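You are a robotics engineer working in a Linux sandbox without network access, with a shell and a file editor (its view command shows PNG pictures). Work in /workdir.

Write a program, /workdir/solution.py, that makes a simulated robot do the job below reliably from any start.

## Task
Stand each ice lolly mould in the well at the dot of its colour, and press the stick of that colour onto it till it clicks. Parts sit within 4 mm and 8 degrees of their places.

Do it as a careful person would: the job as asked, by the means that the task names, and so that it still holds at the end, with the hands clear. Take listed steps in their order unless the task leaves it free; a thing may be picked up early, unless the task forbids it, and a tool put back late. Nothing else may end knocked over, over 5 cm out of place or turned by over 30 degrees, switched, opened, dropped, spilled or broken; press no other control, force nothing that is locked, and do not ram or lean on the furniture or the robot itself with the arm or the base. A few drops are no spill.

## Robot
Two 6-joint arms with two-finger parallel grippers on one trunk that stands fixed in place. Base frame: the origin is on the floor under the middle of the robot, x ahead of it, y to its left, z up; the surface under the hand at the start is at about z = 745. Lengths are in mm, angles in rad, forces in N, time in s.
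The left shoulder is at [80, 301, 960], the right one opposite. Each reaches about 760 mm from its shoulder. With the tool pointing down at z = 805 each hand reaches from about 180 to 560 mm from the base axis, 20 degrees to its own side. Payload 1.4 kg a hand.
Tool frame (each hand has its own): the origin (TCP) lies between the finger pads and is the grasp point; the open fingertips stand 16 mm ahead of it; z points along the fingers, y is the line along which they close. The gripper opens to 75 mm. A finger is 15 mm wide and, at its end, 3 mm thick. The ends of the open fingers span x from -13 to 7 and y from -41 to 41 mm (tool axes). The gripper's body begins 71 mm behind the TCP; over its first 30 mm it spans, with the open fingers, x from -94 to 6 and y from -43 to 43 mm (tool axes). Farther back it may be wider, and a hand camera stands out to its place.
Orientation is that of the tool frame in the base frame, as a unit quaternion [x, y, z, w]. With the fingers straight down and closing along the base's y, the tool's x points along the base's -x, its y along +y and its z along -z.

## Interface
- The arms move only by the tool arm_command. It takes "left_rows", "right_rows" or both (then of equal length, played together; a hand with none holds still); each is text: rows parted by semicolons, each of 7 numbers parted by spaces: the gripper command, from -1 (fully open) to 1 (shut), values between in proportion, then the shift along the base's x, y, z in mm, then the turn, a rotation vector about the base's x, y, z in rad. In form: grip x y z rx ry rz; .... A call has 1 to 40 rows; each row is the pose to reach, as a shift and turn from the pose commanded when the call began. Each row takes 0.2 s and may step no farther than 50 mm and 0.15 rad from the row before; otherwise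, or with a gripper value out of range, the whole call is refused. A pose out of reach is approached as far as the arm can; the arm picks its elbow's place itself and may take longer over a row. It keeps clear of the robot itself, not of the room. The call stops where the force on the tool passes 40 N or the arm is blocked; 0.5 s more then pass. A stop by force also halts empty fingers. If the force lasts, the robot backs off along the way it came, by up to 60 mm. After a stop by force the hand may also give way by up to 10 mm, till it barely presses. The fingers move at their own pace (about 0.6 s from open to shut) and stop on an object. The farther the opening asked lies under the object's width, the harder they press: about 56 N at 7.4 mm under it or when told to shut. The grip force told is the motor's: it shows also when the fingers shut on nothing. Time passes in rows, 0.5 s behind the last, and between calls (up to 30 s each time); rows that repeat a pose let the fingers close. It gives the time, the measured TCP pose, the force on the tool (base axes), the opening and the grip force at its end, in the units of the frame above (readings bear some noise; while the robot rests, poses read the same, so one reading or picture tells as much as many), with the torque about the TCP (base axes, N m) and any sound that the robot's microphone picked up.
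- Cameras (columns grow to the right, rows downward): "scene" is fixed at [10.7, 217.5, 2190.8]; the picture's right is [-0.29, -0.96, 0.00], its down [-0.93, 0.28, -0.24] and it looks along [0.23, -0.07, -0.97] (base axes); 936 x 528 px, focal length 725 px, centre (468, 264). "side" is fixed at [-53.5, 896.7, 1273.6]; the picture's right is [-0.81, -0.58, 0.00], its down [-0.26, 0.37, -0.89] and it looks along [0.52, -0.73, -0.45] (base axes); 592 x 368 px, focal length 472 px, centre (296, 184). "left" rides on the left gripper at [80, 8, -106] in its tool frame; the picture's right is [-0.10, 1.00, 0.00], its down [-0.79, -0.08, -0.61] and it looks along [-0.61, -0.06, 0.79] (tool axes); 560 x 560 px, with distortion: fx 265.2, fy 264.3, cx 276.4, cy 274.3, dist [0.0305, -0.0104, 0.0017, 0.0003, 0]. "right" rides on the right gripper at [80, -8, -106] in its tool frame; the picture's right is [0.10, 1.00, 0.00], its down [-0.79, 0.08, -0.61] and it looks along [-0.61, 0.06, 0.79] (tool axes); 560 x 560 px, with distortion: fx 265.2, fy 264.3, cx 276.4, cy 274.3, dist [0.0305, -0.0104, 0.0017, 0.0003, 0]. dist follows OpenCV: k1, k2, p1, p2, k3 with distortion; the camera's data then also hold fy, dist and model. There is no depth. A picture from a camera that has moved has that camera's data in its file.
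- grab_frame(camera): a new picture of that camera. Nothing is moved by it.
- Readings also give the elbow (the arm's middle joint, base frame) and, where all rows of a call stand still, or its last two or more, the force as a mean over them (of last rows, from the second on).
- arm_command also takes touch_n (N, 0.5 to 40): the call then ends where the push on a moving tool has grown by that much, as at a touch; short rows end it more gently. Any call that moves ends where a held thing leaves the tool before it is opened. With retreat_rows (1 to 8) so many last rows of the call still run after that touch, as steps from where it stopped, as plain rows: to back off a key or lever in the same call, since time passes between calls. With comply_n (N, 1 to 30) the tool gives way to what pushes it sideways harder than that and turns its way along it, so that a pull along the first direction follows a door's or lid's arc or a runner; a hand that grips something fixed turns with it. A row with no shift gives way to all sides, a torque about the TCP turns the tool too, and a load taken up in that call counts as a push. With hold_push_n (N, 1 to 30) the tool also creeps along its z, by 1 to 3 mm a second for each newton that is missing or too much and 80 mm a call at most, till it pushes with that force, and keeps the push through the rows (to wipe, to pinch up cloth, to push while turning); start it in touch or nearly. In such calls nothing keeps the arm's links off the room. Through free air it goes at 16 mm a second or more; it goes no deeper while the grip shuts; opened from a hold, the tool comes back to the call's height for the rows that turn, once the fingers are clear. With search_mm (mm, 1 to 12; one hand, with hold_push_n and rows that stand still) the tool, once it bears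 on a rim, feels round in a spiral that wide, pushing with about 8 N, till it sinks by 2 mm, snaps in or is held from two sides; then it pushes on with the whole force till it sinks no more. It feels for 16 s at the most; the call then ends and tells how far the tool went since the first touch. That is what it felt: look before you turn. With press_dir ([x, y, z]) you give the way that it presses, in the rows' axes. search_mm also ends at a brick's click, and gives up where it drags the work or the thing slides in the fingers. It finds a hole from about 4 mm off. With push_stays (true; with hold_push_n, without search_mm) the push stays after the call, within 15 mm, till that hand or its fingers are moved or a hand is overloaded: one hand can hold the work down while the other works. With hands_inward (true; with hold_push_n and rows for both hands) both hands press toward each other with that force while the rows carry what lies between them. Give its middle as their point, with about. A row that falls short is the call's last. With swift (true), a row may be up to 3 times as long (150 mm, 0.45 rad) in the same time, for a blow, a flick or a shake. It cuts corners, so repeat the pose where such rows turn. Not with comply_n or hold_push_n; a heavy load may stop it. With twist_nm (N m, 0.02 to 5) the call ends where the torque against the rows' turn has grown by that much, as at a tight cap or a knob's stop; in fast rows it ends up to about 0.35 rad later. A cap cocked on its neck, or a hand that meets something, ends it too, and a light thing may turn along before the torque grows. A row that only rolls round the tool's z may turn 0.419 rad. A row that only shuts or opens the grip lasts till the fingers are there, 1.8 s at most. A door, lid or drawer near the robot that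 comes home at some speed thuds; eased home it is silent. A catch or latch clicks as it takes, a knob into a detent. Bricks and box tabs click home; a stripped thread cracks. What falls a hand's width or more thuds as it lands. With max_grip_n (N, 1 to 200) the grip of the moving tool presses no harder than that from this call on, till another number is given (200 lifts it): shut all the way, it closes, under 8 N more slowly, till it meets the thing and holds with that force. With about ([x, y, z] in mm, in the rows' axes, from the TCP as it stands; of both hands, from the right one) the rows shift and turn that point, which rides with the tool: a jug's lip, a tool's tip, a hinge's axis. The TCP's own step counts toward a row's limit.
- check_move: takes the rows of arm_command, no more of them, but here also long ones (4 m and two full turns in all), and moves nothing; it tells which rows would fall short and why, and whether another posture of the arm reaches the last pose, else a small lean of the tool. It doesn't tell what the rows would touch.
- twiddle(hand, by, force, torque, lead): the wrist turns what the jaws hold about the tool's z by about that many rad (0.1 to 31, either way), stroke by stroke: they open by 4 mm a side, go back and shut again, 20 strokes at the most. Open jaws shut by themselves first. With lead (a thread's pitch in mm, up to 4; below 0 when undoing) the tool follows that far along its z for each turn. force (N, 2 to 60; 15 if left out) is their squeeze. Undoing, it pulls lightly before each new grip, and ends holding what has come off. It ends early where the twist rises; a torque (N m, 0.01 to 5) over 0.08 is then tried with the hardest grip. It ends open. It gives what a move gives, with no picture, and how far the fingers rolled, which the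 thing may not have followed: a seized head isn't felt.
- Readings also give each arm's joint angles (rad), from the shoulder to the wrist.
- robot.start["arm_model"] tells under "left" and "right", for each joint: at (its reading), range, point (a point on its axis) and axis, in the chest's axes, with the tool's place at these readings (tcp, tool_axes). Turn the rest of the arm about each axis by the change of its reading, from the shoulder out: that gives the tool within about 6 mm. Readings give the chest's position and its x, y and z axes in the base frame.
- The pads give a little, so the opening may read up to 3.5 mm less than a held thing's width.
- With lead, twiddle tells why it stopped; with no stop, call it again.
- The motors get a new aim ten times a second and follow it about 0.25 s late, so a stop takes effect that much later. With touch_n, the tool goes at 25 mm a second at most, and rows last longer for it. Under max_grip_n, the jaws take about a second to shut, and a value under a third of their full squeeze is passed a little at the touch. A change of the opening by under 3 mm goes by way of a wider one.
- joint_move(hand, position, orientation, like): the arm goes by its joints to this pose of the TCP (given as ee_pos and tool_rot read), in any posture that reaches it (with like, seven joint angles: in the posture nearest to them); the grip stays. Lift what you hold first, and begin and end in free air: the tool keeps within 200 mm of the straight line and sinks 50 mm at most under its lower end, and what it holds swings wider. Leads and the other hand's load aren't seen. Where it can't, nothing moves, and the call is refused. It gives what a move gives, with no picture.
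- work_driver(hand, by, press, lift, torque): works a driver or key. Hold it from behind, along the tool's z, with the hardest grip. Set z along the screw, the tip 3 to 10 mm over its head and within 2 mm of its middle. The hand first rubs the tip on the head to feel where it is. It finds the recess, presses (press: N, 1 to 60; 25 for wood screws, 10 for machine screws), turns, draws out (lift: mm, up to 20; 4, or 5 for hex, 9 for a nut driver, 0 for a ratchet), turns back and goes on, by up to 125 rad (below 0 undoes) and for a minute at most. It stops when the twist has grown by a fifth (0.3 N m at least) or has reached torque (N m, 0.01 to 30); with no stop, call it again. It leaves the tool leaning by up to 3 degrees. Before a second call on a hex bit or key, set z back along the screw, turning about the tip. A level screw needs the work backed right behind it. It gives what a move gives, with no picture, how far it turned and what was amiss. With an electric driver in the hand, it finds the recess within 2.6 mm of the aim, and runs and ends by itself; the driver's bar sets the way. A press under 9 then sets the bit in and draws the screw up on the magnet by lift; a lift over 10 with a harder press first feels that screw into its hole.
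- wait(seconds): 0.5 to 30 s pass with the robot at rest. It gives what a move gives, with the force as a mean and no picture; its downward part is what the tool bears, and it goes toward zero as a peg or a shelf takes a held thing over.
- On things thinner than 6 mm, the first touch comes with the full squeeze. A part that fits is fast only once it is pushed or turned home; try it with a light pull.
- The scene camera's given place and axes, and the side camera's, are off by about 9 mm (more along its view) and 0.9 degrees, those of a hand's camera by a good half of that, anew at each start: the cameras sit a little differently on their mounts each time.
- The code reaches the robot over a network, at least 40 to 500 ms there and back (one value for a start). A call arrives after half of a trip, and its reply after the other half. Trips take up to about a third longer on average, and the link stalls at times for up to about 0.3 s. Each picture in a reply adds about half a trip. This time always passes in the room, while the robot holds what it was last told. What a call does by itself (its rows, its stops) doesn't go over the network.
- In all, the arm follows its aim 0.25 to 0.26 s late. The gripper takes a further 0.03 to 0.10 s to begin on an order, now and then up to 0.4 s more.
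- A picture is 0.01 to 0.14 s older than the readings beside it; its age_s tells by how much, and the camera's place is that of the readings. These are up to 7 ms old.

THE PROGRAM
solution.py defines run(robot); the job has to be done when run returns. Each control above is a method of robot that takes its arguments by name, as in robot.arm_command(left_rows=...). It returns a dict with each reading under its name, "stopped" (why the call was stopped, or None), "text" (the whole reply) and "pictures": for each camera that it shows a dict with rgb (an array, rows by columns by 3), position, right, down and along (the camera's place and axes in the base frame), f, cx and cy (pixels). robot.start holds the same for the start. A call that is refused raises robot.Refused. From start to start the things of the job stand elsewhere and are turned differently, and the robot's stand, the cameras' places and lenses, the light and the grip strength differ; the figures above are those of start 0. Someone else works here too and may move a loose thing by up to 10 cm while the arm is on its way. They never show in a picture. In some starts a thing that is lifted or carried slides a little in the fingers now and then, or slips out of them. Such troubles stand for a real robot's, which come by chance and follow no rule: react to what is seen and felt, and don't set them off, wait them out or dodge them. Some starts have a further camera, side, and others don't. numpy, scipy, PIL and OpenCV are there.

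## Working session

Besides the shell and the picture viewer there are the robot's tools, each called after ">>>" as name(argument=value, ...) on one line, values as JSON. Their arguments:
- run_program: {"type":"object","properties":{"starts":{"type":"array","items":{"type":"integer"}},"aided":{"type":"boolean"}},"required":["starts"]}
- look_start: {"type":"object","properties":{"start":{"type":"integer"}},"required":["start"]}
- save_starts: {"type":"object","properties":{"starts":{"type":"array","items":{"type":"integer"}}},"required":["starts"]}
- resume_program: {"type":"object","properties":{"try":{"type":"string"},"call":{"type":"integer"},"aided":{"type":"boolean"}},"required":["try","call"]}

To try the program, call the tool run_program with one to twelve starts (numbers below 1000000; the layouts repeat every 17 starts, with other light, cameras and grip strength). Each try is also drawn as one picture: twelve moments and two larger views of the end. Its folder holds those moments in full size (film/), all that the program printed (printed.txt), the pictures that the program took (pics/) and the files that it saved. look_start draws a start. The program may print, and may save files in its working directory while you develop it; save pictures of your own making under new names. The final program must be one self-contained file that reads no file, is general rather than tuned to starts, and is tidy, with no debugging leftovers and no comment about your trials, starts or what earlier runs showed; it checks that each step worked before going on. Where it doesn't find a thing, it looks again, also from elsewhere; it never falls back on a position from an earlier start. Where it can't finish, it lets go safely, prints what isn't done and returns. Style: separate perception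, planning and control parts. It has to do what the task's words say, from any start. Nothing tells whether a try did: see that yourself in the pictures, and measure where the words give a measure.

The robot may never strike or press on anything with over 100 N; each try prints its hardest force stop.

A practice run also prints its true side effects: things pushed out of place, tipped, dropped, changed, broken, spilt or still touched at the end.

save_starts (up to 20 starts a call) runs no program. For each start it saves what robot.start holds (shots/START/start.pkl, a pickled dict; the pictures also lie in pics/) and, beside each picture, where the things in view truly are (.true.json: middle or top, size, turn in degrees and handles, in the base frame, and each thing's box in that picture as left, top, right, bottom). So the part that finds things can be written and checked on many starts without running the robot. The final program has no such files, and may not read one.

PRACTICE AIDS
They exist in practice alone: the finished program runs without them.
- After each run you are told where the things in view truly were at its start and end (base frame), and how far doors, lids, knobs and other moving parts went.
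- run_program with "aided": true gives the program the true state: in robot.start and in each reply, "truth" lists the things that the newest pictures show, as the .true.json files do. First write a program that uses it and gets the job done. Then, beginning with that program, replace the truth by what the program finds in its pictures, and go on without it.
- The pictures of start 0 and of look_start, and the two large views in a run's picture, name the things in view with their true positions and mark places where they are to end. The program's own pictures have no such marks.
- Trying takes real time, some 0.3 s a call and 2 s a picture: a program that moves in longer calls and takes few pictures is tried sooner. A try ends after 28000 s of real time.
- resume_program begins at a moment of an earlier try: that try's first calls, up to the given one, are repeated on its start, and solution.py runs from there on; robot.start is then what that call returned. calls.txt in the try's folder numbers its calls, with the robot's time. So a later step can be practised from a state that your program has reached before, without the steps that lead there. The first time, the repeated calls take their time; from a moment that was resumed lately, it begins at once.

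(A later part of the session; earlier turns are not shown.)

View /workdir/runs/025_start32/film.png

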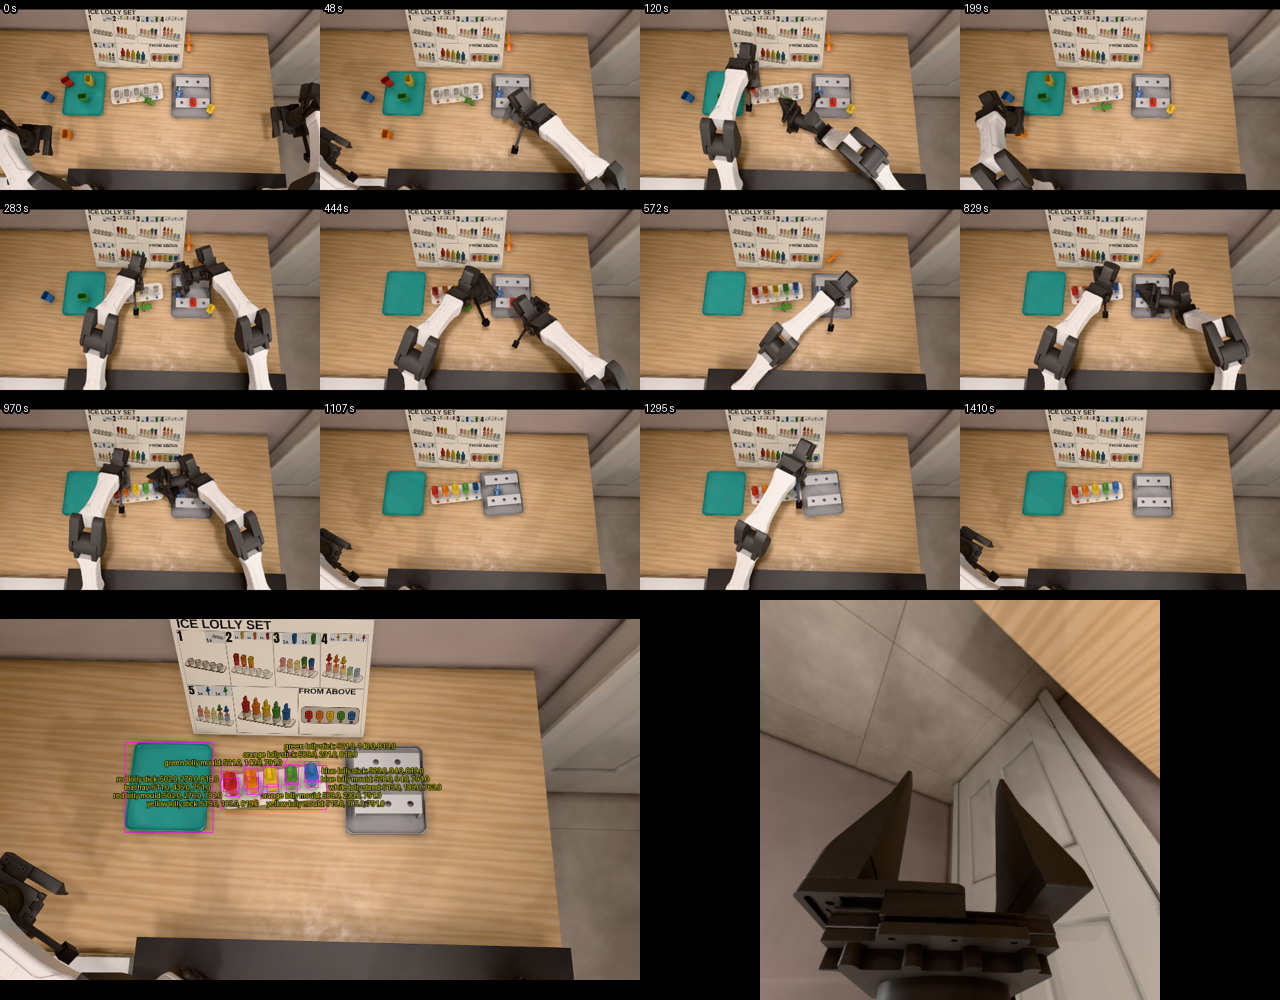

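```bash
cd /workdir; cat src/e_world.py
```

```text
# ======================================================================================
# Perception: finding the things and keeping track of them
# ======================================================================================

SHAPES = {"stand": STAND_SHAPE, "tray": TRAY_SHAPE, "rack": RACK_SHAPE, "leaflet": LEAFLET_SHAPE,
          "mould": MOULD_SHAPE, "stick": STICK_SHAPE}
RESTS = {"mould": resting_poses(MOULD_SHAPE, [(0, 0, 2), (87, 0, 1), (87, 90, 1)]),
         "stick": resting_poses(STICK_SHAPE, [(0, 0, 12), (76, 0, 2), (91, 0, 3), (106, 0, 2), (120, 0, 2), (150, 0, 6), (73, 90, 2),
                                              (95, 90, 3), (112, 90, 2), (100, 45, 2), (100, 135, 2)])}
ROUGHNESS = {"stand": 1.0, "tray": 4.0, "rack": 3.0, "leaflet": 8.0, "mould": 1.0, "stick": 1.0}
FLAT = spread((40, 40, 0.3), (0.1, 0.1, 15))
ENTERED = {"mould": 18.0, "stick": 30.0}
WAYS_ROUND = (np.eye(4), turn(2, np.pi))
NUDGE = {"mould": spread((4, 4, 2), (3, 3, 10)), "stick": spread(4, 8)}


def sliding(local, mm, degrees, rocking=0.15):
    """Covariance of a part, at a pose in its tool's frame, that slides and turns between the pads but hardly rocks on them."""
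    A = adjoint(inv(local) @ shift(-2, 0, 6))
    return A @ spread(mm * np.array([1, 0.5 * rocking, 1]), degrees * np.array([rocking, 1, rocking])) @ A.T


@lru_cache(None)
def probes(kind):
    """Points on a thing just inside its outline, and points on the table just outside it."""
    def around(corners):
        return np.vstack([points_along(a, b, 28) for a, b in zip(corners, np.roll(corners, -1, 0))])

    if kind in ("mould", "stick"):
        return SHAPES[kind].cloud[::25], np.zeros((0, 3))
    if kind == "leaflet":
        half, slope = LEAFLET["x"] / 2, np.array([0, LEAFLET["y"], LEAFLET["height"]])
        return tuple(np.vstack([points_along(np.array([-x, y, 0]), np.array([x, y, 0]), 25)] +
                               [np.outer(np.linspace(0.03, 0.4, 7), slope) + (s * x, 0, 0) for s in (-1, 1)])
                     for x, y in ((half - 10, 10), (half + 14, -12)))
    d = {"stand": STAND, "tray": TRAY, "rack": RACK}[kind]
    return tuple(around(rounded(d["x"] + 2 * g, d["y"] + 2 * g, d["r"] + g, 8, steps=2)) for g in (-7, 11))


class World:
    """What the robot knows of itself and of the table."""

    def __init__(self):
        self.belief = Belief()
        self.tools = {h: Tool(self.belief, h) for h in HANDS}
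        self.cameras = {h: Frame(self.belief, MOUNTS[h], spread((3, 3, 6), 0.3), self.tools[h]) for h in HANDS}
        self.fixtures = [Thing(self.belief, kind) for kind in ("stand", "tray", "rack", "leaflet")]
        self.stand, self.tray, self.rack, self.leaflet = self.fixtures
        self.moulds = {c: Thing(self.belief, "mould", c) for c in COLOURS}
        self.sticks = {c: Thing(self.belief, "stick", c) for c in COLOURS}
        self.parts = [*self.moulds.values(), *self.sticks.values()]
        self.dots, self.surveyed, self.rack_place = np.zeros((5, 5)), False, None
        self.random = np.random.default_rng(0)

    # ---- what stands where

    def bodies(self, *without, margin=0.0):
        return [(t.shape, t.pose, margin) for t in self.fixtures + self.parts if t.found and t not in without]

    def held(self, hand):
        return [p for p in self.parts if p.parent is self.tools[hand]]

    def in_hand(self, part):
        return part.parent in self.tools.values()

    def arm_bodies(self, hand, margin=0.0):
        tool = self.tools[hand]
        return gripper_bodies(hand, tool.pose, tool.gap, margin) + link_bodies(hand, tool.joints, margin)

    def twin(self, part):
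        return (self.sticks if part.kind == "mould" else self.moulds)[part.colour]

    def twins(self, thing, T, margin):
        """The other part of a thing's colour; a stick that is clicked on goes with its mould to the pose T."""
        twins = [t for t in self.parts if t.found and t.colour == thing.colour and t is not thing]
        return [(t.shape, T @ t.local if t.parent is thing else t.pose, margin) for t in twins]

    def riders(self, part):
        return [p for p in self.parts if p.parent is part]

    def touching(self, part, fixture, gap=3.0):
        return part.found and fixture.found and fixture.shape.distance(carry(inv(fixture.pose) @ part.pose, part.shape.corners)).min() < gap

    def in_rack(self):
        return [p for p in self.parts if p.parent is None and self.touching(p, self.rack) and np.abs(carry(inv(self.rack.pose), p.pose[None, :3, 3]))[0, :2].max() < 110]

    def note_rack(self):
        """The rack belongs where it stood when a hand first came to it."""
        if self.rack_place is None and self.rack.found:
            self.rack_place = on_table(self.rack.pose)

    def rack_astray(self):
        mm, angle = (0, 0) if self.rack_place is None else apart(self.rack_place, self.rack.pose)
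        return mm > 25 or angle > rad(14)

    @contextmanager
    def supposing(self, things, move):
        """For a while, has some things moved together."""
        places = [thing.local for thing in things]
        for thing in things:
            thing.local = move @ thing.local
        yield
        for thing, place in zip(things, places):
            thing.local = place

    def seat(self, part):
        """The frame on which a part belongs, and the part's place in that frame."""
        if part.kind == "stick":
            return self.twin(part), shift(z=MOULD["height"])
        order = max(itertools.permutations(range(5)), key=lambda wells: self.dots[range(5), wells].sum())
        return self.stand, shift((order[COLOURS.index(part.colour)] - 2) * STAND["pitch"], 0, STAND["floor"])

    def off_seat(self, part):
        """How far a part is from its seat: sideways, upward, and by what angle, whichever way round it is."""
        frame, local = self.seat(part)
        relative = inv(frame.pose @ local) @ part.pose
        centre = carry(relative, part.shape.centre[None])[0] - part.shape.centre
        return np.hypot(*centre[:2]), centre[2], min(apart(way, relative)[1] for way in WAYS_ROUND)

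    def entered(self, part):
        """Whether a part stands in its seat, if not yet all the way down."""
        sideways, upward, angle = self.off_seat(part)
        return part.found and self.seat(part)[0].found and sideways < 7 and -8 < upward < ENTERED[part.kind] and angle < 0.35

    def plugged_in(self, part):
        """Whether a stick is so far in its mould that it would take the mould along."""
        return part.kind == "stick" and self.entered(part)

    def suppose_seated(self, part):
        """Lets a mould that was let go in its well have sunk all the way; a stick that has clicked is home for good."""
        frame, local = self.seat(part)
        local = min((local @ way for way in WAYS_ROUND), key=lambda T: apart(T, part.local)[1])
        if part.kind == "mould":
            part.reset(local, spread(1, 2.5), frame)
        elif part.clicked:
            part.reset(local, spread(0.5, 1), frame)
            frame.loosen(spread((0.8, 0.8, 0), 1.2))
            part.home = True
        else:
            part.loosen(spread((0, 0, 5), 0))

    def review(self, part):
        """Notes whether a part that has not clicked and that no hand holds is home; if so, it rides on the stand from now on."""
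        sideways, upward, angle = self.off_seat(part)
        part.home = part.kind == "mould" and part.sure and sideways < 4 and abs(upward) < 4 and angle < rad(8)
        parent = self.stand if part.home else None
        if part.parent is not parent:
            part.attach(parent)
        return part.home

    def let_slide(self, part, mm, degrees):
        part.loosen(sliding(part.local, mm, degrees))

    # ---- pictures

    def view(self, camera, picture):
        view = View(camera, picture)
        if camera not in self.cameras:
            self.cameras[camera] = Frame(self.belief, view.pose, spread((9, 9, 16), 0.9))
        view.arms = {h: (t.reading, t.gap) for h, t in self.tools.items()}
        return self.aim(view)

    def aim(self, view):
        """Gives a view the camera pose and the arms that the belief now holds for its moment."""
        view.pose, view.robot = self.cameras[view.camera].pose, []
        for hand, (reading, gap) in view.arms.items():
            tool = self.tools[hand]
            joints = tool.joints if np.abs(reading - tool.reading).max() < 0.02 else tool.reading + tool.errors[:6]
            joints = joints + reading - tool.reading
            T = forward(hand, joints)
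            if hand == view.camera:
                view.pose = T @ self.cameras[hand].local
                view.robot += [(s, U, 1.5) for s, U, _ in gripper_bodies(hand, T, gap) if s is not CAMERA_SHAPES[hand]]
            else:
                view.robot += gripper_bodies(hand, T, gap, 2) + link_bodies(hand, joints)
        return view

    def fuse_fit(self, slopes, before, fit, floor):
        softer = np.linalg.inv(np.eye(6) + fit.information @ floor)
        self.belief.fuse(slopes, softer @ fit.information, softer @ (fit.pull + fit.information @ to_vector(inv(before) @ fit.pose)))

    def fit_fingers(self, view):
        """Learns from the open fingers how the camera sits on its hand."""
        tool, camera = self.tools[view.camera], self.cameras[view.camera]
        view.robot = [(PALM_SHAPE, tool.pose, 3)]
        fit = Fit([view], OPEN_FINGERS, tool.pose, tool.covariance_from(camera) + spread(0.5, 0.05), reaches=(18, 10, 5, 3))
        if fit.support > 0.7:
            self.fuse_fit(tool.slopes_from(camera), tool.pose, fit, spread(0.2, 0.1))
        self.aim(view)
        return fit.support > 0.7

    def read_dots(self, view):
        """Adds up how much the dot at each well shows each colour."""
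        places = carry(self.stand.pose, np.array([((k - 2) * STAND["pitch"], STAND["dot_y"], STAND["plate"] + 0.5) for k in range(5)]))
        clear = view.shows(places) & ~hidden(view, places, self.bodies(self.stand, margin=3))
        local = carry(inv(self.stand.pose), np.vstack([view.pose[:3, 3], places]))
        clear &= crossings(STAND_SHAPE, local[0], local[1:]).min(1) > 1
        pixels = view.project(places)[0][None]
        self.dots += [clear * view.scale(places[2]) * sample(view.feature(colour), pixels)[0] for colour in COLOURS]

    # ---- keeping track

    def samples(self, mean, covariance, count):
        vectors = self.random.multivariate_normal(mean, covariance, count, method="eigh")
        return vectors, pose(Rotation.from_rotvec(vectors[:, 3:]).as_matrix(), vectors[:, :3])

    def blur(self, view, thing, covariance):
        """By how many pixels a thing may typically be off in the view."""
        corners = thing.shape.corners[::max(1, len(thing.shape.corners) // 8)]
        moved = carry(thing.pose @ self.samples(np.zeros(6), covariance, 50)[1], corners)
        return np.median(np.linalg.norm(view.project(moved)[0] - view.project(carry(thing.pose, corners))[0], axis=-1))

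    def register(self, view):
        """Finds a camera whose pose is little known, from all the things that it should see at once."""
        camera = self.cameras[view.camera]
        things = [t for t in self.fixtures + self.parts if t.sure and self.exposed(view, t) > 0.15]
        if not things:
            return
        anchor = min(things, key=lambda t: np.trace(t.covariance_from(camera)[:3, :3]))
        mean, covariance = np.zeros(6), anchor.covariance_from(camera)
        if self.blur(view, anchor, covariance) < 5:
            return
        covariance, stiffness = 1.5 * covariance, np.linalg.inv(covariance + spread(1, 0.1))
        for count in (3000, 800, 800, 800):
            vectors, moves = self.samples(mean, covariance, count)
            moves = anchor.pose @ moves @ inv(anchor.pose)
            scores = sum(rate_poses(view, t.colour or t.shape.feature, *probes(t.kind), moves @ t.pose) for t in things)
            best = vectors[np.argsort(0.004 * (vectors @ stiffness * vectors).sum(1) - scores)[:30]]
            mean, covariance = best.mean(0), 1.5 * np.cov(best.T)
        information = np.linalg.inv(covariance + spread(4, 1.5))
        self.belief.fuse(anchor.slopes_from(camera), information, information @ mean)
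        self.aim(view)

    def fit_near(self, view, thing, covariance):
        """The best fit within what the covariance allows; a wide one is first searched by samples."""
        T, blur, bodies = thing.pose, self.blur(view, thing, covariance), self.bodies(thing, margin=1)
        starts = [T]
        if blur > 5:
            poses = T @ self.samples(np.zeros(6), covariance, 600)[1]
            scores = rate_poses(view, thing.colour or thing.shape.feature, *probes(thing.kind), poses)
            starts += best_apart(poses, scores, 5 if blur > 12 else 2, 3, 0.1)
        reaches = (14, 8, 4, 3) if blur > 5 else (7, 4, 3) if blur > 2 else (4, 3)
        fits = [Fit([view], thing.shape, start, covariance, thing.colour, bodies, self.twins(thing, T, 1), reaches, T) for start in starts]
        return max(fits, key=lambda fit: fit.support * min(fit.count, 60))

    def overlap(self, view, part, T):
        alike = self.twins(part, T, 0) + [(LEAFLET_SHAPE, self.leaflet.pose, 0)] * self.leaflet.found
        return Overlap(view, part.shape, T, part.colour, self.bodies(part, margin=1), alike)

    def agrees(self, view, thing, fit, covariance):
        miss = to_vector(inv(thing.pose) @ fit.pose)
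        if fit.count < 20 or fit.support < 0.45 or miss @ np.linalg.solve(covariance, miss) > 24:
            return False
        return not thing.colour or self.overlap(view, thing, fit.pose).filled > (0.65 if fit.support > 0.8 else 0.8)

    def exposed(self, view, thing):
        """The share of a thing that the view shows."""
        points = carry(thing.pose, thing.shape.cloud[::len(thing.shape.cloud) // 60])
        return np.mean(view.shows(points) & ~hidden(view, points, self.bodies(thing)))

    def track(self, view, thing, least_exposed=0.2):
        """Measures a thing in the newest view: True if it is there, False if it is gone, None if unclear."""
        camera, exposed = self.cameras[view.camera], self.exposed(view, thing)
        if exposed < least_exposed:
            return None
        ray = np.append((thing.centre - camera.pose[:3, 3]) @ thing.pose[:3, :3], np.zeros(3))
        mm = ROUGHNESS[thing.kind] * (0.15 + 0.001 * np.linalg.norm(ray))
        floor = spread(mm, np.degrees(mm / thing.shape.radius)) + np.outer(ray, ray) * (0.5 / thing.shape.radius) ** 2
        nudge = sliding(thing.local, 5, 12, 0.3) if self.in_hand(thing) else NUDGE.get(thing.kind, spread((4, 4, 0), (0, 0, 3)))
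        for extra in (0 * nudge, nudge)[:1 if thing.home else 2]:
            covariance = thing.covariance_from(camera) + floor + extra
            fit = self.fit_near(view, thing, covariance)
            if self.agrees(view, thing, fit, covariance) and (not extra.any() or fit.support > 0.6):
                thing.loosen(extra)
                self.fuse_fit(thing.slopes_from(camera), thing.pose, fit, floor)
                self.aim(view)
                return True
        if thing.colour:
            overlap = self.overlap(view, thing, thing.pose)
            return False if overlap.hole > 80 and overlap.filled < 0.7 else None
        plain = exposed > 0.6 and view.pose[2, 3] > TABLE_Z + 120
        return False if thing is not self.leaflet and exposed > 0.3 and fit.support < (0.35 if plain else 0.2) else None

    def observe(self, view, focus=()):
        """Measures what the newest view shows from near enough, the things in focus last."""
        self.register(view)
        eye = view.pose[:3, 3]
        near = [t for t in self.fixtures + self.parts if view.camera not in HANDS or np.linalg.norm(t.centre - eye) < 380 + 2 * t.shape.radius]
        seen = {}
        for thing in [t for t in near if t not in focus] + list(focus):
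            if thing.found:
                seen[thing] = self.track(view, thing, 0.1 if thing in focus else 0.2)
                if seen[thing] is False or seen[thing] and (thing.home or thing in self.fixtures):
                    thing.sure = seen[thing]
        if seen.get(self.stand):
            self.read_dots(view)
        return seen

    # ---- finding anew

    def find_fixture(self, view, thing):
        """Searches the whole table for a fixture in a view from above."""
        yaws = rad(np.arange(-120, -59, 6) if thing is self.leaflet else np.arange(0, 180, 7.5))
        places = np.stack(np.meshgrid(np.arange(280, 790, 11), np.arange(-560, 760, 11), [TABLE_Z]), -1).reshape(-1, 3)
        for other in self.fixtures:
            if other.found and other.sure and other is not thing:
                places = places[other.shape.distance(carry(inv(other.pose), places + 6 * UP)) > 30]
        poses = (pose(p=places)[:, None] @ turn(2, yaws)).reshape(-1, 4, 4)
        scores = rate_poses(view, thing.shape.feature, *probes(thing.kind), poses)
        starts = best_apart(poses, scores, 4, 25, 0.3)
        if thing is not self.leaflet:
            starts = [T @ turn(2, k * np.pi / 2) for T in starts for k in (range(4) if T is starts[0] else (0, 2))]
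        if thing.found:
            starts = [T for T in starts if apart(T, thing.pose)[1] < np.pi / 2] + [thing.pose]
        fits = [Fit([view], thing.shape, T, FLAT, None, self.bodies(thing), reaches=(10, 6, 3)) for T in starts]
        scores = rate_poses(view, thing.shape.feature, *probes(thing.kind), np.array([fit.pose for fit in fits]))
        score, best = max(zip(scores, fits), key=lambda pair: pair[0] + pair[1].support * min(1, pair[1].count / 60))
        if best.support > 0.35 and score > 0.3:
            thing.reset(best.pose, FLAT)
            thing.found = thing.sure = True
            self.track(view, thing)

    def find_fixtures(self, view, only_unknown=False):
        for fixture in (self.tray, self.leaflet, self.stand, self.rack):
            if not (fixture.found if only_unknown else fixture.sure):
                self.find_fixture(view, fixture)

    def rate(self, views, part, T):
        """How well a part at a pose explains its colour in the views, from 0 to 1."""
        overlaps = [(self.overlap(v, part, T), min(v.scale(T[:3, 3]), 1.5)) for v in views]
        hit = sum(o.hit * w for o, w in overlaps)
        return hit / (hit + sum((1.5 * o.miss + o.stray) * w for o, w in overlaps) + 60)

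    def rated_fit(self, views, part, start):
        """A part's pose fitted from a rough start, with a rating that is above 1 for a good fit."""
        covariance = spread((8, 8, 2), (1, 1, 15)) if part.kind == "mould" and start[2, 2] > 0.99 else spread(8, 15)
        if self.in_hand(part):
            covariance = sliding(inv(part.parent.pose) @ start, 8, 15) + spread(1, 0.5)
        fit = Fit(views, part.shape, start, covariance, part.colour, self.bodies(part, margin=1), self.twins(part, start, 1))
        sunk = TABLE_Z - carry(fit.pose, part.shape.corners)[:, 2].min()
        return self.rate(views, part, fit.pose) + 0.3 * fit.support - 0.03 * max(0, sunk - 3) if fit.count else 0, fit

    def guesses(self, views, part, places):
        """Poses that a part may have at the given places, each with its rating, the best first."""
        rated = []
        for place in places:
            near = sorted((v for v in views if v.shows(place[None])[0]), key=lambda v: -self.coloured_pixels(v, part.colour, place))[:4]
            bodies, starts = self.bodies(part, margin=1), []
            for view in near[:2]:
                unknown = view.masked | (footprint(view, [b for b in bodies if b[0].radius < 70]) > 0)
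                coloured = view.feature(part.colour)
                weights = np.where(unknown, coloured - 0.1, 1.7 * coloured - 0.7).astype(np.float32)
                starts += match_outlines(view, part.shape, RESTS[part.kind], view.project(place)[0], weights, 5 if part.kind == "stick" else 3)
            frame, local = self.seat(part)
            if frame.found and np.linalg.norm((frame.pose @ local)[:2, 3] - place[:2]) < 90:
                starts += [frame.pose @ local @ shift(z=z) for z in (0, 14)]
            here = sorted((self.rated_fit(near, part, start) for start in starts), key=lambda r: -r[0])
            if here and 0.5 < here[0][0] < 1.15:
                flips = (np.eye(4), turn(0, np.pi)) if part.kind == "stick" else (np.eye(4),)
                here += [self.rated_fit(near, part, here[0][1].pose @ flip @ turn(2, rad(roll))) for flip in flips for roll in (0, 45, 90, 135)]
            rated += here
        return sorted(rated, key=lambda r: -r[0])

    @staticmethod
    def coloured_pixels(view, colour, place):
        steps = np.linspace(-50, 50, 25) * view.scale(place)
        pixels = view.project(place)[0] + np.stack(np.meshgrid(steps, steps), -1)
        return (sample(view.feature(colour), pixels) * ((pixels >= 0) & (pixels < view.size)).all(-1)).sum() * view.scale(place)

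    def coloured_places(self, views, colour, known):
        """Places on the table that show a colour which the known bodies don't explain."""
        places = []
        for view in views:
            excluded = cv2.dilate(footprint(view, known), np.ones((7, 7), np.uint8)) | view.masked
            if self.stand.found:
                dots = [circle(STAND["dot_r"] + 5, (k - 2) * STAND["pitch"], STAND["dot_y"], STAND["plate"]) for k in range(5)]
                paint(excluded, [view.project(carry(self.stand.pose, d))[0] for d in dots if view.shows(carry(self.stand.pose, d)).any()])
            for pixel in patches(view, colour, excluded)[:4]:
                if all(np.linalg.norm(view.project(p)[0] - pixel) > 55 * view.scale(p) for p in places):
                    places.append(view.at_height(pixel, TABLE_Z + 30))
        return places[:5]

    def find_parts(self, views, parts):
        """Finds anew the mould, the stick or both of one colour."""
        for part in parts:
            part.found = part.home = False
            part.attach(None)
        known = [(t.shape, t.pose, 0) for t in (self.leaflet, self.twin(parts[0])) if t.found and t.parent is not parts[0]]
        places = self.coloured_places(views, parts[0].colour, known)
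        options = [[g for g in self.guesses(views, p, places) if g[0] > 0.55] + [(0, None)] for p in parts]

        def worth(choice):
            centres = [carry(f.pose, p.shape.centre[None])[0] for p, (_, f) in zip(parts, choice) if f]
            return sum(rating for rating, _ in choice) - 9 * (len(centres) == 2 and np.linalg.norm(centres[0] - centres[1]) < 28)

        for part, (rating, fit) in zip(parts, max(itertools.product(*options), key=worth)):
            if fit:
                part.reset(fit.pose, 3 * fit.covariance + spread(2, 2))
            part.found, part.sure, part.rating = fit is not None, rating > 1.03, rating

    def find_held(self, views, part, holds):
        """Finds anew how a part sits in its hand, starting from the best of some tool poses in the part's frame."""
        tool = part.parent
        poses = tool.pose @ inv(holds)
        scores = sum(rate_poses(view, part.colour, *probes(part.kind), poses) for view in views)
        rated = [self.rated_fit(views, part, T) for T in [part.pose] + best_apart(poses, scores, 12, 6, 0.3)]
        rating, fit = max(rated, key=lambda r: r[0] + 0.04 * (r is rated[0]))
        part.sure, part.rating = rating > 0.98, rating
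        if rating > 0.7:
            local = inv(tool.pose) @ fit.pose
            part.reset(local, 3 * fit.covariance + sliding(local, 2, 5), tool)
        return part.sure
```

```bash
cd /workdir; cat src/a_geometry.py src/d_belief.py src/h_control.py; cat build.py
```

```text
"""Fills an ice lolly stand: each mould into its well, each stick pressed onto its mould.

Parts of the program: geometry, shapes, perception, planning, control, the job.
Lengths are in mm, angles in rad, poses are 4x4 matrices in the base frame.
"""
import itertools
from collections import Counter, namedtuple
from contextlib import contextmanager, suppress
from functools import cached_property, lru_cache

import cv2
import numpy as np
from scipy.linalg import block_diag
from scipy.sparse.csgraph import shortest_path
from scipy.spatial import ConvexHull
from scipy.spatial.transform import Rotation

# ======================================================================================
# Geometry: poses and the kinematics of the arms
# ======================================================================================

HANDS = ("left", "right")
SIDE = {"left": 1.0, "right": -1.0}
OTHER = {"left": "right", "right": "left"}
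SHOULDERS = {hand: np.array([60, 300 * side, 960]) for hand, side in SIDE.items()}
UP = np.array([0.0, 0.0, 1.0])
TABLE_Z = 745.0
POINT_DOWN = np.diag([-1.0, 1.0, -1.0])
JOINT_AXES = (2, 1, 1, 1, 0, 2)
JOINT_LOW = np.array([-2.58, -1.535, -1.27, -3.106, -1.535, -2.059])
JOINT_HIGH = np.array([2.58, 2.059, 1.483, -0.035, 1.535, 2.059])
UPPER_ARM, FOREARM = 264.0, float(np.hypot(245, 60))
rad = np.radians


def unit(v):
    return v / (np.linalg.norm(v, axis=-1, keepdims=True) + 1e-12)


def ramp(x, zero, one):
    return np.clip((x - zero) / (one - zero), 0, 1)


def pose(R=np.eye(3), p=(0, 0, 0)):
    R, p = np.asarray(R), np.asarray(p, float)
    T = np.zeros(np.broadcast_shapes(R.shape[:-2], p.shape[:-1]) + (4, 4))
    T[..., :3, :3], T[..., :3, 3], T[..., 3, 3] = R, p, 1
    return T


def shift(x=0.0, y=0.0, z=0.0):
    return pose(p=(x, y, z))


def turn(axis, angle):
    """Pose that turns about coordinate axis 0, 1 or 2; the angle may be an array."""
    angle = np.asarray(angle, float)
    T = np.zeros(angle.shape + (4, 4))
    i, j = (axis + 1) % 3, (axis + 2) % 3
    T[..., axis, axis] = T[..., 3, 3] = 1
    T[..., i, i] = T[..., j, j] = np.cos(angle)
    T[..., j, i] = np.sin(angle)
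    T[..., i, j] = -T[..., j, i]
    return T


def inv(T):
    R = np.swapaxes(T[..., :3, :3], -1, -2)
    return pose(R, -(R @ T[..., :3, 3:])[..., 0])


def carry(T, points):
    """Points (n, 3) moved by a pose, or by each of an array of poses."""
    return points @ np.swapaxes(T[..., :3, :3], -1, -2) + T[..., None, :3, 3]


def on_table(T):
    """The upright pose on the table that is nearest to T."""
    return shift(T[0, 3], T[1, 3], TABLE_Z) @ turn(2, np.arctan2(T[1, 0], T[0, 0]))


def from_vector(v):
    """Pose from six numbers: a shift and a rotation vector."""
    return pose(cv2.Rodrigues(np.array(v[3:], float))[0], v[:3])


def to_vector(T):
    return np.concatenate([T[..., :3, 3], Rotation.from_matrix(T[..., :3, :3]).as_rotvec()], -1)


def adjoint(T):
    """Matrix that rewrites a small motion given in the frame T in T's parent frame."""
    R, A = T[:3, :3], np.zeros((6, 6))
    A[:3, :3] = A[3:, 3:] = R
    A[:3, 3:] = np.cross(T[:3, 3], R, axisb=0, axisc=0)
    return A


def apart(A, B):
    """Distance and angle between two poses."""
    v = to_vector(inv(A) @ B)
    return np.linalg.norm(v[..., :3], axis=-1), np.linalg.norm(v[..., 3:], axis=-1)


def lines_through(start, poses, spacing):
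    """Poses about that many mm apart on the straight lines from a start through some poses."""
    steps = []
    for A, B in zip([start, *poses], poses):
        v = to_vector(inv(A) @ B)
        shares = np.linspace(0, 1, int(max(np.linalg.norm(v[:3]), 100 * np.linalg.norm(v[3:])) / spacing) + 2)[1:, None]
        steps.append(A @ pose(Rotation.from_rotvec(shares * v[3:]).as_matrix(), shares * v[:3]))
    return np.concatenate(steps)


def tool_pose(p, yaw=0.0, tilt=0.0):
    """Tool at p that points down, leaning by tilt toward the direction yaw."""
    return pose(p=p) @ turn(2, yaw) @ turn(1, -np.asarray(tilt)) @ pose(POINT_DOWN)


def link_frames(hand, a):
    """Frames of the six links and of the tool."""
    offsets = (SHOULDERS[hand], (20, 0, 0), (0, 0, UPPER_ARM), (245, 0, 60), (0, 0, -74), (0, 0, -35.3))
    T, frames = np.eye(4), []
    for j, offset in enumerate(offsets):
        step = turn(JOINT_AXES[j], a[..., j])
        step[..., :3, 3] = offset
        T = T @ step
        frames.append(T)
    return frames + [T @ pose(POINT_DOWN, (-44, 0, -131))]


def forward(hand, a):
    return link_frames(hand, np.asarray(a, float))[-1]


def inverse(hand, T):
    """Joint angles for tool poses, and the room left to the arm's limits (below 0: out of reach)."""
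    R = T[..., :3, :3]
    wrist = T[..., :3, 3] + R @ np.array([-44, 0, -166.3]) - SHOULDERS[hand]
    yaw = np.arctan2(wrist[..., 1], wrist[..., 0])
    M = turn(2, -yaw)[..., :3, :3] @ R @ POINT_DOWN
    swing = -np.arcsin(np.clip(M[..., 1, 2], -1, 1))
    pitch = np.arctan2(M[..., 0, 2], M[..., 2, 2])
    roll = np.arctan2(M[..., 1, 0], M[..., 1, 1])
    x = np.hypot(wrist[..., 0], wrist[..., 1]) - 20 + 74 * np.sin(pitch)
    z = wrist[..., 2] + 74 * np.cos(pitch)
    span = np.hypot(x, z)
    bend = np.arccos(np.clip((span ** 2 - UPPER_ARM ** 2 - FOREARM ** 2) / (2 * UPPER_ARM * FOREARM), -1, 1))
    shoulder = np.arctan2(x, z) - np.arctan2(FOREARM * np.sin(bend), UPPER_ARM + FOREARM * np.cos(bend))
    elbow = bend - np.arctan2(245, 60)
    a = np.stack([yaw, shoulder, elbow, pitch - shoulder - elbow, swing, roll], -1)
    return a, np.minimum(joint_room(a), (UPPER_ARM + FOREARM - span) / 100)


def joint_room(a):
    return np.minimum(a - JOINT_LOW, JOINT_HIGH - a).min(-1)


def tool_jacobian(hand, a):
    """Small motion of the tool, in its own frame, for a turn of each joint."""
    frames = link_frames(hand, a)
    back = inv(frames[-1])
    return np.stack([adjoint(back @ F)[:, 3 + k] for F, k in zip(frames, JOINT_AXES)], 1)
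# ======================================================================================
# Perception: one Kalman filter for the arms' errors, the cameras and the things
# ======================================================================================


class Belief:
    """The joint covariance of the errors of all frames."""

    def __init__(self):
        self.frames, self.P = [], np.zeros((0, 0))

    def add(self, frame, covariance):
        self.frames.append(frame)
        self.P = block_diag(self.P, covariance)
        return slice(len(self.P) - len(covariance), len(self.P))

    def fuse(self, slopes, information, pull):
        """Takes in a measurement of slopes @ errors, given as information matrix and vector."""
        shared = self.P @ slopes.T
        gain = shared @ np.linalg.inv(np.eye(len(pull)) + information @ slopes @ shared)
        self.P -= gain @ information @ shared.T
        self.P = (self.P + self.P.T) / 2
        correction = gain @ pull
        for frame in self.frames:
            frame.correct(correction[frame.slot])


class Frame:
    """A pose that is known only roughly, in the base frame or in a parent frame."""

    def __init__(self, belief, local, covariance, parent=None):
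        self.belief, self.local, self.parent = belief, local, parent
        self.slot = belief.add(self, covariance)

    @property
    def pose(self):
        return self.parent.pose @ self.local if self.parent else self.local

    def slopes(self):
        """The error of the pose, in its own frame, for each error in the belief."""
        J = adjoint(inv(self.local)) @ self.parent.slopes() if self.parent else np.zeros((6, len(self.belief.P)))
        J[:, self.slot] += np.eye(6)
        return J

    def slopes_from(self, other):
        return self.slopes() - adjoint(inv(self.pose) @ other.pose) @ other.slopes()

    def covariance_from(self, other):
        J = self.slopes_from(other)
        return J @ self.belief.P @ J.T

    def correct(self, change):
        self.local = self.local @ from_vector(change)

    def loosen(self, covariance):
        self.belief.P[self.slot, self.slot] += covariance

    def reset(self, local, covariance, parent=None):
        """Forgets what was known of this frame."""
        self.local, self.parent = local, parent
        self.belief.P[self.slot] = self.belief.P[:, self.slot] = 0
        self.loosen(covariance)

    def attach(self, parent):
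        """Gives the frame another parent, or none, and keeps it where it is."""
        J = self.slopes_from(parent) if parent else self.slopes()
        self.local, self.parent = inv(parent.pose) @ self.pose if parent else self.pose, parent
        P = self.belief.P
        P[self.slot] = J @ P
        P[:, self.slot] = P @ J.T


class Tool(Frame):
    """A hand's true pose: each joint is off its reading by a lasting offset and some passing play."""

    OFFSET = np.array([0.03, 0.03, 0.03, 0.04, 0.03, 0.03])
    PLAY = np.array([0.0012, 0.001, 0.001, 0.002, 0.002, 0.002])

    def __init__(self, belief, hand):
        self.belief, self.hand, self.parent = belief, hand, None
        self.errors, self.reading, self.gap = np.zeros(12), np.zeros(6), OPEN
        self.slot = belief.add(self, np.diag(np.concatenate([self.OFFSET, self.PLAY]) ** 2))

    @property
    def offsets(self):
        return self.errors[:6] + self.errors[6:]

    @property
    def joints(self):
        return self.reading + self.offsets

    @property
    def pose(self):
        return forward(self.hand, self.joints)

    def slopes(self):
        J = np.zeros((6, len(self.belief.P)))
        J[:, self.slot] = np.tile(tool_jacobian(self.hand, self.joints), 2)
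        return J

    def correct(self, change):
        self.errors += change

    def read(self, reading, gap):
        """Takes in new readings; the farther a joint has turned, the less of its play is kept."""
        turned = np.abs(reading - self.reading)
        keep = np.concatenate([np.ones(6), np.exp(-turned / 0.1)])
        self.reading, self.gap, self.errors = reading, gap, self.errors * keep
        self.belief.P[self.slot] *= keep[:, None]
        self.belief.P[:, self.slot] *= keep
        self.loosen(np.diag(np.concatenate([0.0005 ** 2 * turned, self.PLAY ** 2 * (1.01 - keep[6:] ** 2)])))


class Thing(Frame):
    """Something on the table. It is found once it has a pose, and sure while the pictures agree with it."""

    def __init__(self, belief, kind, colour=None):
        super().__init__(belief, np.eye(4), spread(1, 1))
        self.kind, self.colour, self.shape = kind, colour, SHAPES[kind]
        self.found = self.sure = self.home = self.clicked = False
        self.width = 0.0

    def __str__(self):
        return f"{self.colour} {self.kind}" if self.colour else self.kind

    @property
    def centre(self):
        return carry(self.pose, self.shape.centre[None])[0]
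# ======================================================================================
# Control: moving arms whose joints are soft and stick
# ======================================================================================


class Arms:
    """Plays paths of true joint angles, leading each joint by what its friction holds it back."""

    FRICTION = np.array([4.0, 11.0, 7.5, 6.5, 6.5, 6.0]) / 1000
    SCATTER = np.array([1.8, 3.0, 3.0, 2.5, 2.5, 2.5]) / 1000
    BACKLASH = np.array([2.7, 0.8, 0.0, 0.0, 0.0, 0.8]) / 1000
    STIFFNESS = np.array([80.0, 80.0, 80.0, 10.0, 10.0, 10.0]) * 1000

    def __init__(self, robot, world):
        self.robot, self.world = robot, world
        self.command = {h: self.read_joints(robot.start, h) for h in HANDS}
        self.side = {h: np.zeros(6) for h in HANDS}
        self.opening = {h: OPEN for h in HANDS}
        self.snaps, self.adrift = 0, set()
        self.take_in(robot.start)

    @staticmethod
    def read_joints(reply, hand):
        return inverse(hand, pose(Rotation.from_quat(reply[f"{hand}_tool_rot"]).as_matrix(), reply[f"{hand}_ee_pos"]))[0]

    def take_in(self, reply):
        self.reply = reply
        self.snaps += "snap" in str(reply.get("heard"))
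        for hand, tool in self.world.tools.items():
            reading = self.read_joints(reply, hand)
            lag = (self.command[hand] - reading) / self.FRICTION
            self.side[hand] = np.where(np.abs(lag) > 0.3, np.sign(lag), self.side[hand])
            tool.read(reading - self.BACKLASH * self.side[hand], reply[f"{hand}_finger_gap"])

    def force(self, hand):
        return np.array(self.reply[f"{hand}_ft_force"])

    def look(self, camera):
        return self.world.view(camera, self.robot.grab_frame(camera=camera)["pictures"][camera])

    def play(self, hand, commands, **options):
        """Sends commanded joint angles as rows, in as many calls as it takes; False if it was stopped."""
        grip, before = 1 - 2 * self.opening[hand] / OPEN, np.vstack([self.command[hand], commands[:-1]])
        mm, angle = apart(forward(hand, before), forward(hand, commands))
        commands = np.vstack([np.linspace(a, b, n + 2)[1:] for a, b, n in zip(before, commands, np.maximum(mm / 44, angle / 0.13).astype(int))])
        while len(commands):
            start, poses = forward(hand, self.command[hand]), forward(hand, commands[:40])
            turns = Rotation.from_matrix(poses[:, :3, :3] @ start[:3, :3].T).as_rotvec()
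            count = max(1, np.argmax(np.append(np.linalg.norm(turns, axis=1) > 2.0, True)))
            rows = np.c_[np.full(count, grip), poses[:count, :3, 3] - start[:3, 3], turns[:count]]
            reply = self.robot.arm_command(**{f"{hand}_rows": ";".join(" ".join(f"{v:.5f}" for v in row) for row in rows)}, **options)
            short = "out of reach" in reply["text"]
            self.command[hand] = commands[count - 1]
            for halted in HANDS if reply["stopped"] else [hand] * short:
                self.command[halted] = self.read_joints(reply, halted)
                self.adrift.add(halted)
            self.take_in(reply)
            if reply["stopped"] or short:
                return False
            commands = commands[count:]
        return True

    def anchor(self, hand):
        """After a move that was stopped or fell short, makes sure of the pose that the rows count from. Needs free air."""
        if hand in self.adrift:
            self.adrift.remove(hand)
            T = forward(hand, self.command[hand])
            self.take_in(self.robot.joint_move(hand=hand, position=T[:3, 3].tolist(), orientation=Rotation.from_matrix(T[:3, :3]).as_quat().tolist(),
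                                               like=self.reply[f"{hand}_joint angles"]))

    def follow(self, hand, path, speed, **options):
        """Goes along true joint angles, from the present ones on, at about that many mm a second."""
        tool = self.world.tools[hand]
        path = np.vstack([tool.joints, path])
        fine = np.vstack([np.linspace(a, b, 8, endpoint=False) for a, b in zip(path, path[1:])] + [path[-1]])
        poses = forward(hand, fine)
        mm, angle = apart(poses[:-1], poses[1:])
        clock = np.cumsum(np.append(0, np.maximum(mm / min(0.2 * speed, 34), angle / min(0.001 * speed, 0.095)) + 1e-6))
        ticks = np.cumsum([0] + [1] * int(np.ceil(clock[-1])) + [0.4])
        steps = np.stack([np.interp(ticks / ticks[-1] * clock[-1], clock, joint) for joint in fine.T], 1)
        moving = np.ptp(steps, axis=0) > 0.002
        lead = np.sign(np.diff(steps, axis=0)) * (self.FRICTION + self.BACKLASH)
        commands = np.where(moving, steps[1:] + lead, tool.joints) - tool.offsets
        return self.play(hand, np.vstack([commands, commands[-1]]), **options)

    def glide(self, hand, poses, speed, **options):
        """Goes in straight lines through true tool poses."""
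        return self.follow(hand, inverse(hand, lines_through(self.world.tools[hand].pose, poses, 6))[0], speed, **options)

    def settle(self, hand, T, tolerance, point=np.eye(4), height_weight=1.0, tries=5):
        """Nudges the tool till a frame that rides on it is where the true tool pose T would put it.

        A joint that starts to move lands a little off, so only those move that are worth it.
        A nearly straight arm follows small commands poorly, so it is nudged more timidly.
        """
        tool = self.world.tools[hand]
        straight = ramp(tool.joints[2], -0.45, -0.8)
        subsets = np.array(list(itertools.product((0, 1), repeat=6)))
        for attempt in range(tries + 1):
            here = tool.pose @ point
            weights = np.diag([1, 1, height_weight, 35, 35, 35]) @ adjoint(pose(here[:3, :3]))
            error = weights @ to_vector(inv(here) @ T @ point)
            if np.linalg.norm(error) < tolerance + 1.7 * straight + 0.25 * attempt or attempt == tries:
                break
            J = (weights @ adjoint(inv(point)) @ tool_jacobian(hand, tool.joints)) * subsets[:, None]
            turns = np.linalg.solve(J.transpose(0, 2, 1) @ J + 30 * np.eye(6), (error @ J)[..., None])
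            expected = ((error - (J @ turns)[..., 0]) ** 2).sum(1) + ((J * self.SCATTER) ** 2).sum((1, 2))
            turn_by = np.clip(turns[expected[1:].argmin() + 1, :, 0], -0.04, 0.04)
            way = np.sign(turn_by)
            lead = way * (self.FRICTION + self.BACKLASH) * np.where(way == self.side[hand], 1, 0.85 - 0.7 * straight)
            lead = np.where(way * (self.command[hand] - tool.reading) > np.abs(lead), self.command[hand] - tool.reading, lead)
            if not self.play(hand, np.linspace(self.command[hand], tool.reading + turn_by + lead, 4)[1:]):
                break
        return np.linalg.norm(error)

    def push(self, hand, T, force, rows=5):
        """Commands the true tool pose T, and beyond it by as much as the joints give under that force."""
        joints = inverse(hand, T)[0]
        give = tool_jacobian(hand, joints)[:3].T @ (T[:3, :3].T @ force) / self.STIFFNESS
        return self.play(hand, np.linspace(self.command[hand], joints - self.world.tools[hand].offsets + give, rows + 1)[1:])

    def relax(self, hand):
        """Takes the push off whatever the tool touches."""
        return self.play(hand, np.linspace(self.command[hand], self.world.tools[hand].reading, 5)[1:])

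    def set_opening(self, hand, opening):
        self.opening[hand] = opening
        return self.play(hand, np.array([self.command[hand]]))
import glob,sys
t='\n\n'.join(open(f).read() for f in sorted(glob.glob('/workdir/src/[a-z]_*.py'))).replace('#DIMS\n',open('/workdir/src/dims.py').read())
open('/workdir/dev/sol.py','w').write(t)
if len(sys.argv)>1:
    if sys.argv[1]!='final': t+='\n\n'+open('/workdir/dev/'+sys.argv[1]+'.py').read()
    open('/workdir/solution.py','w').write(t)
```

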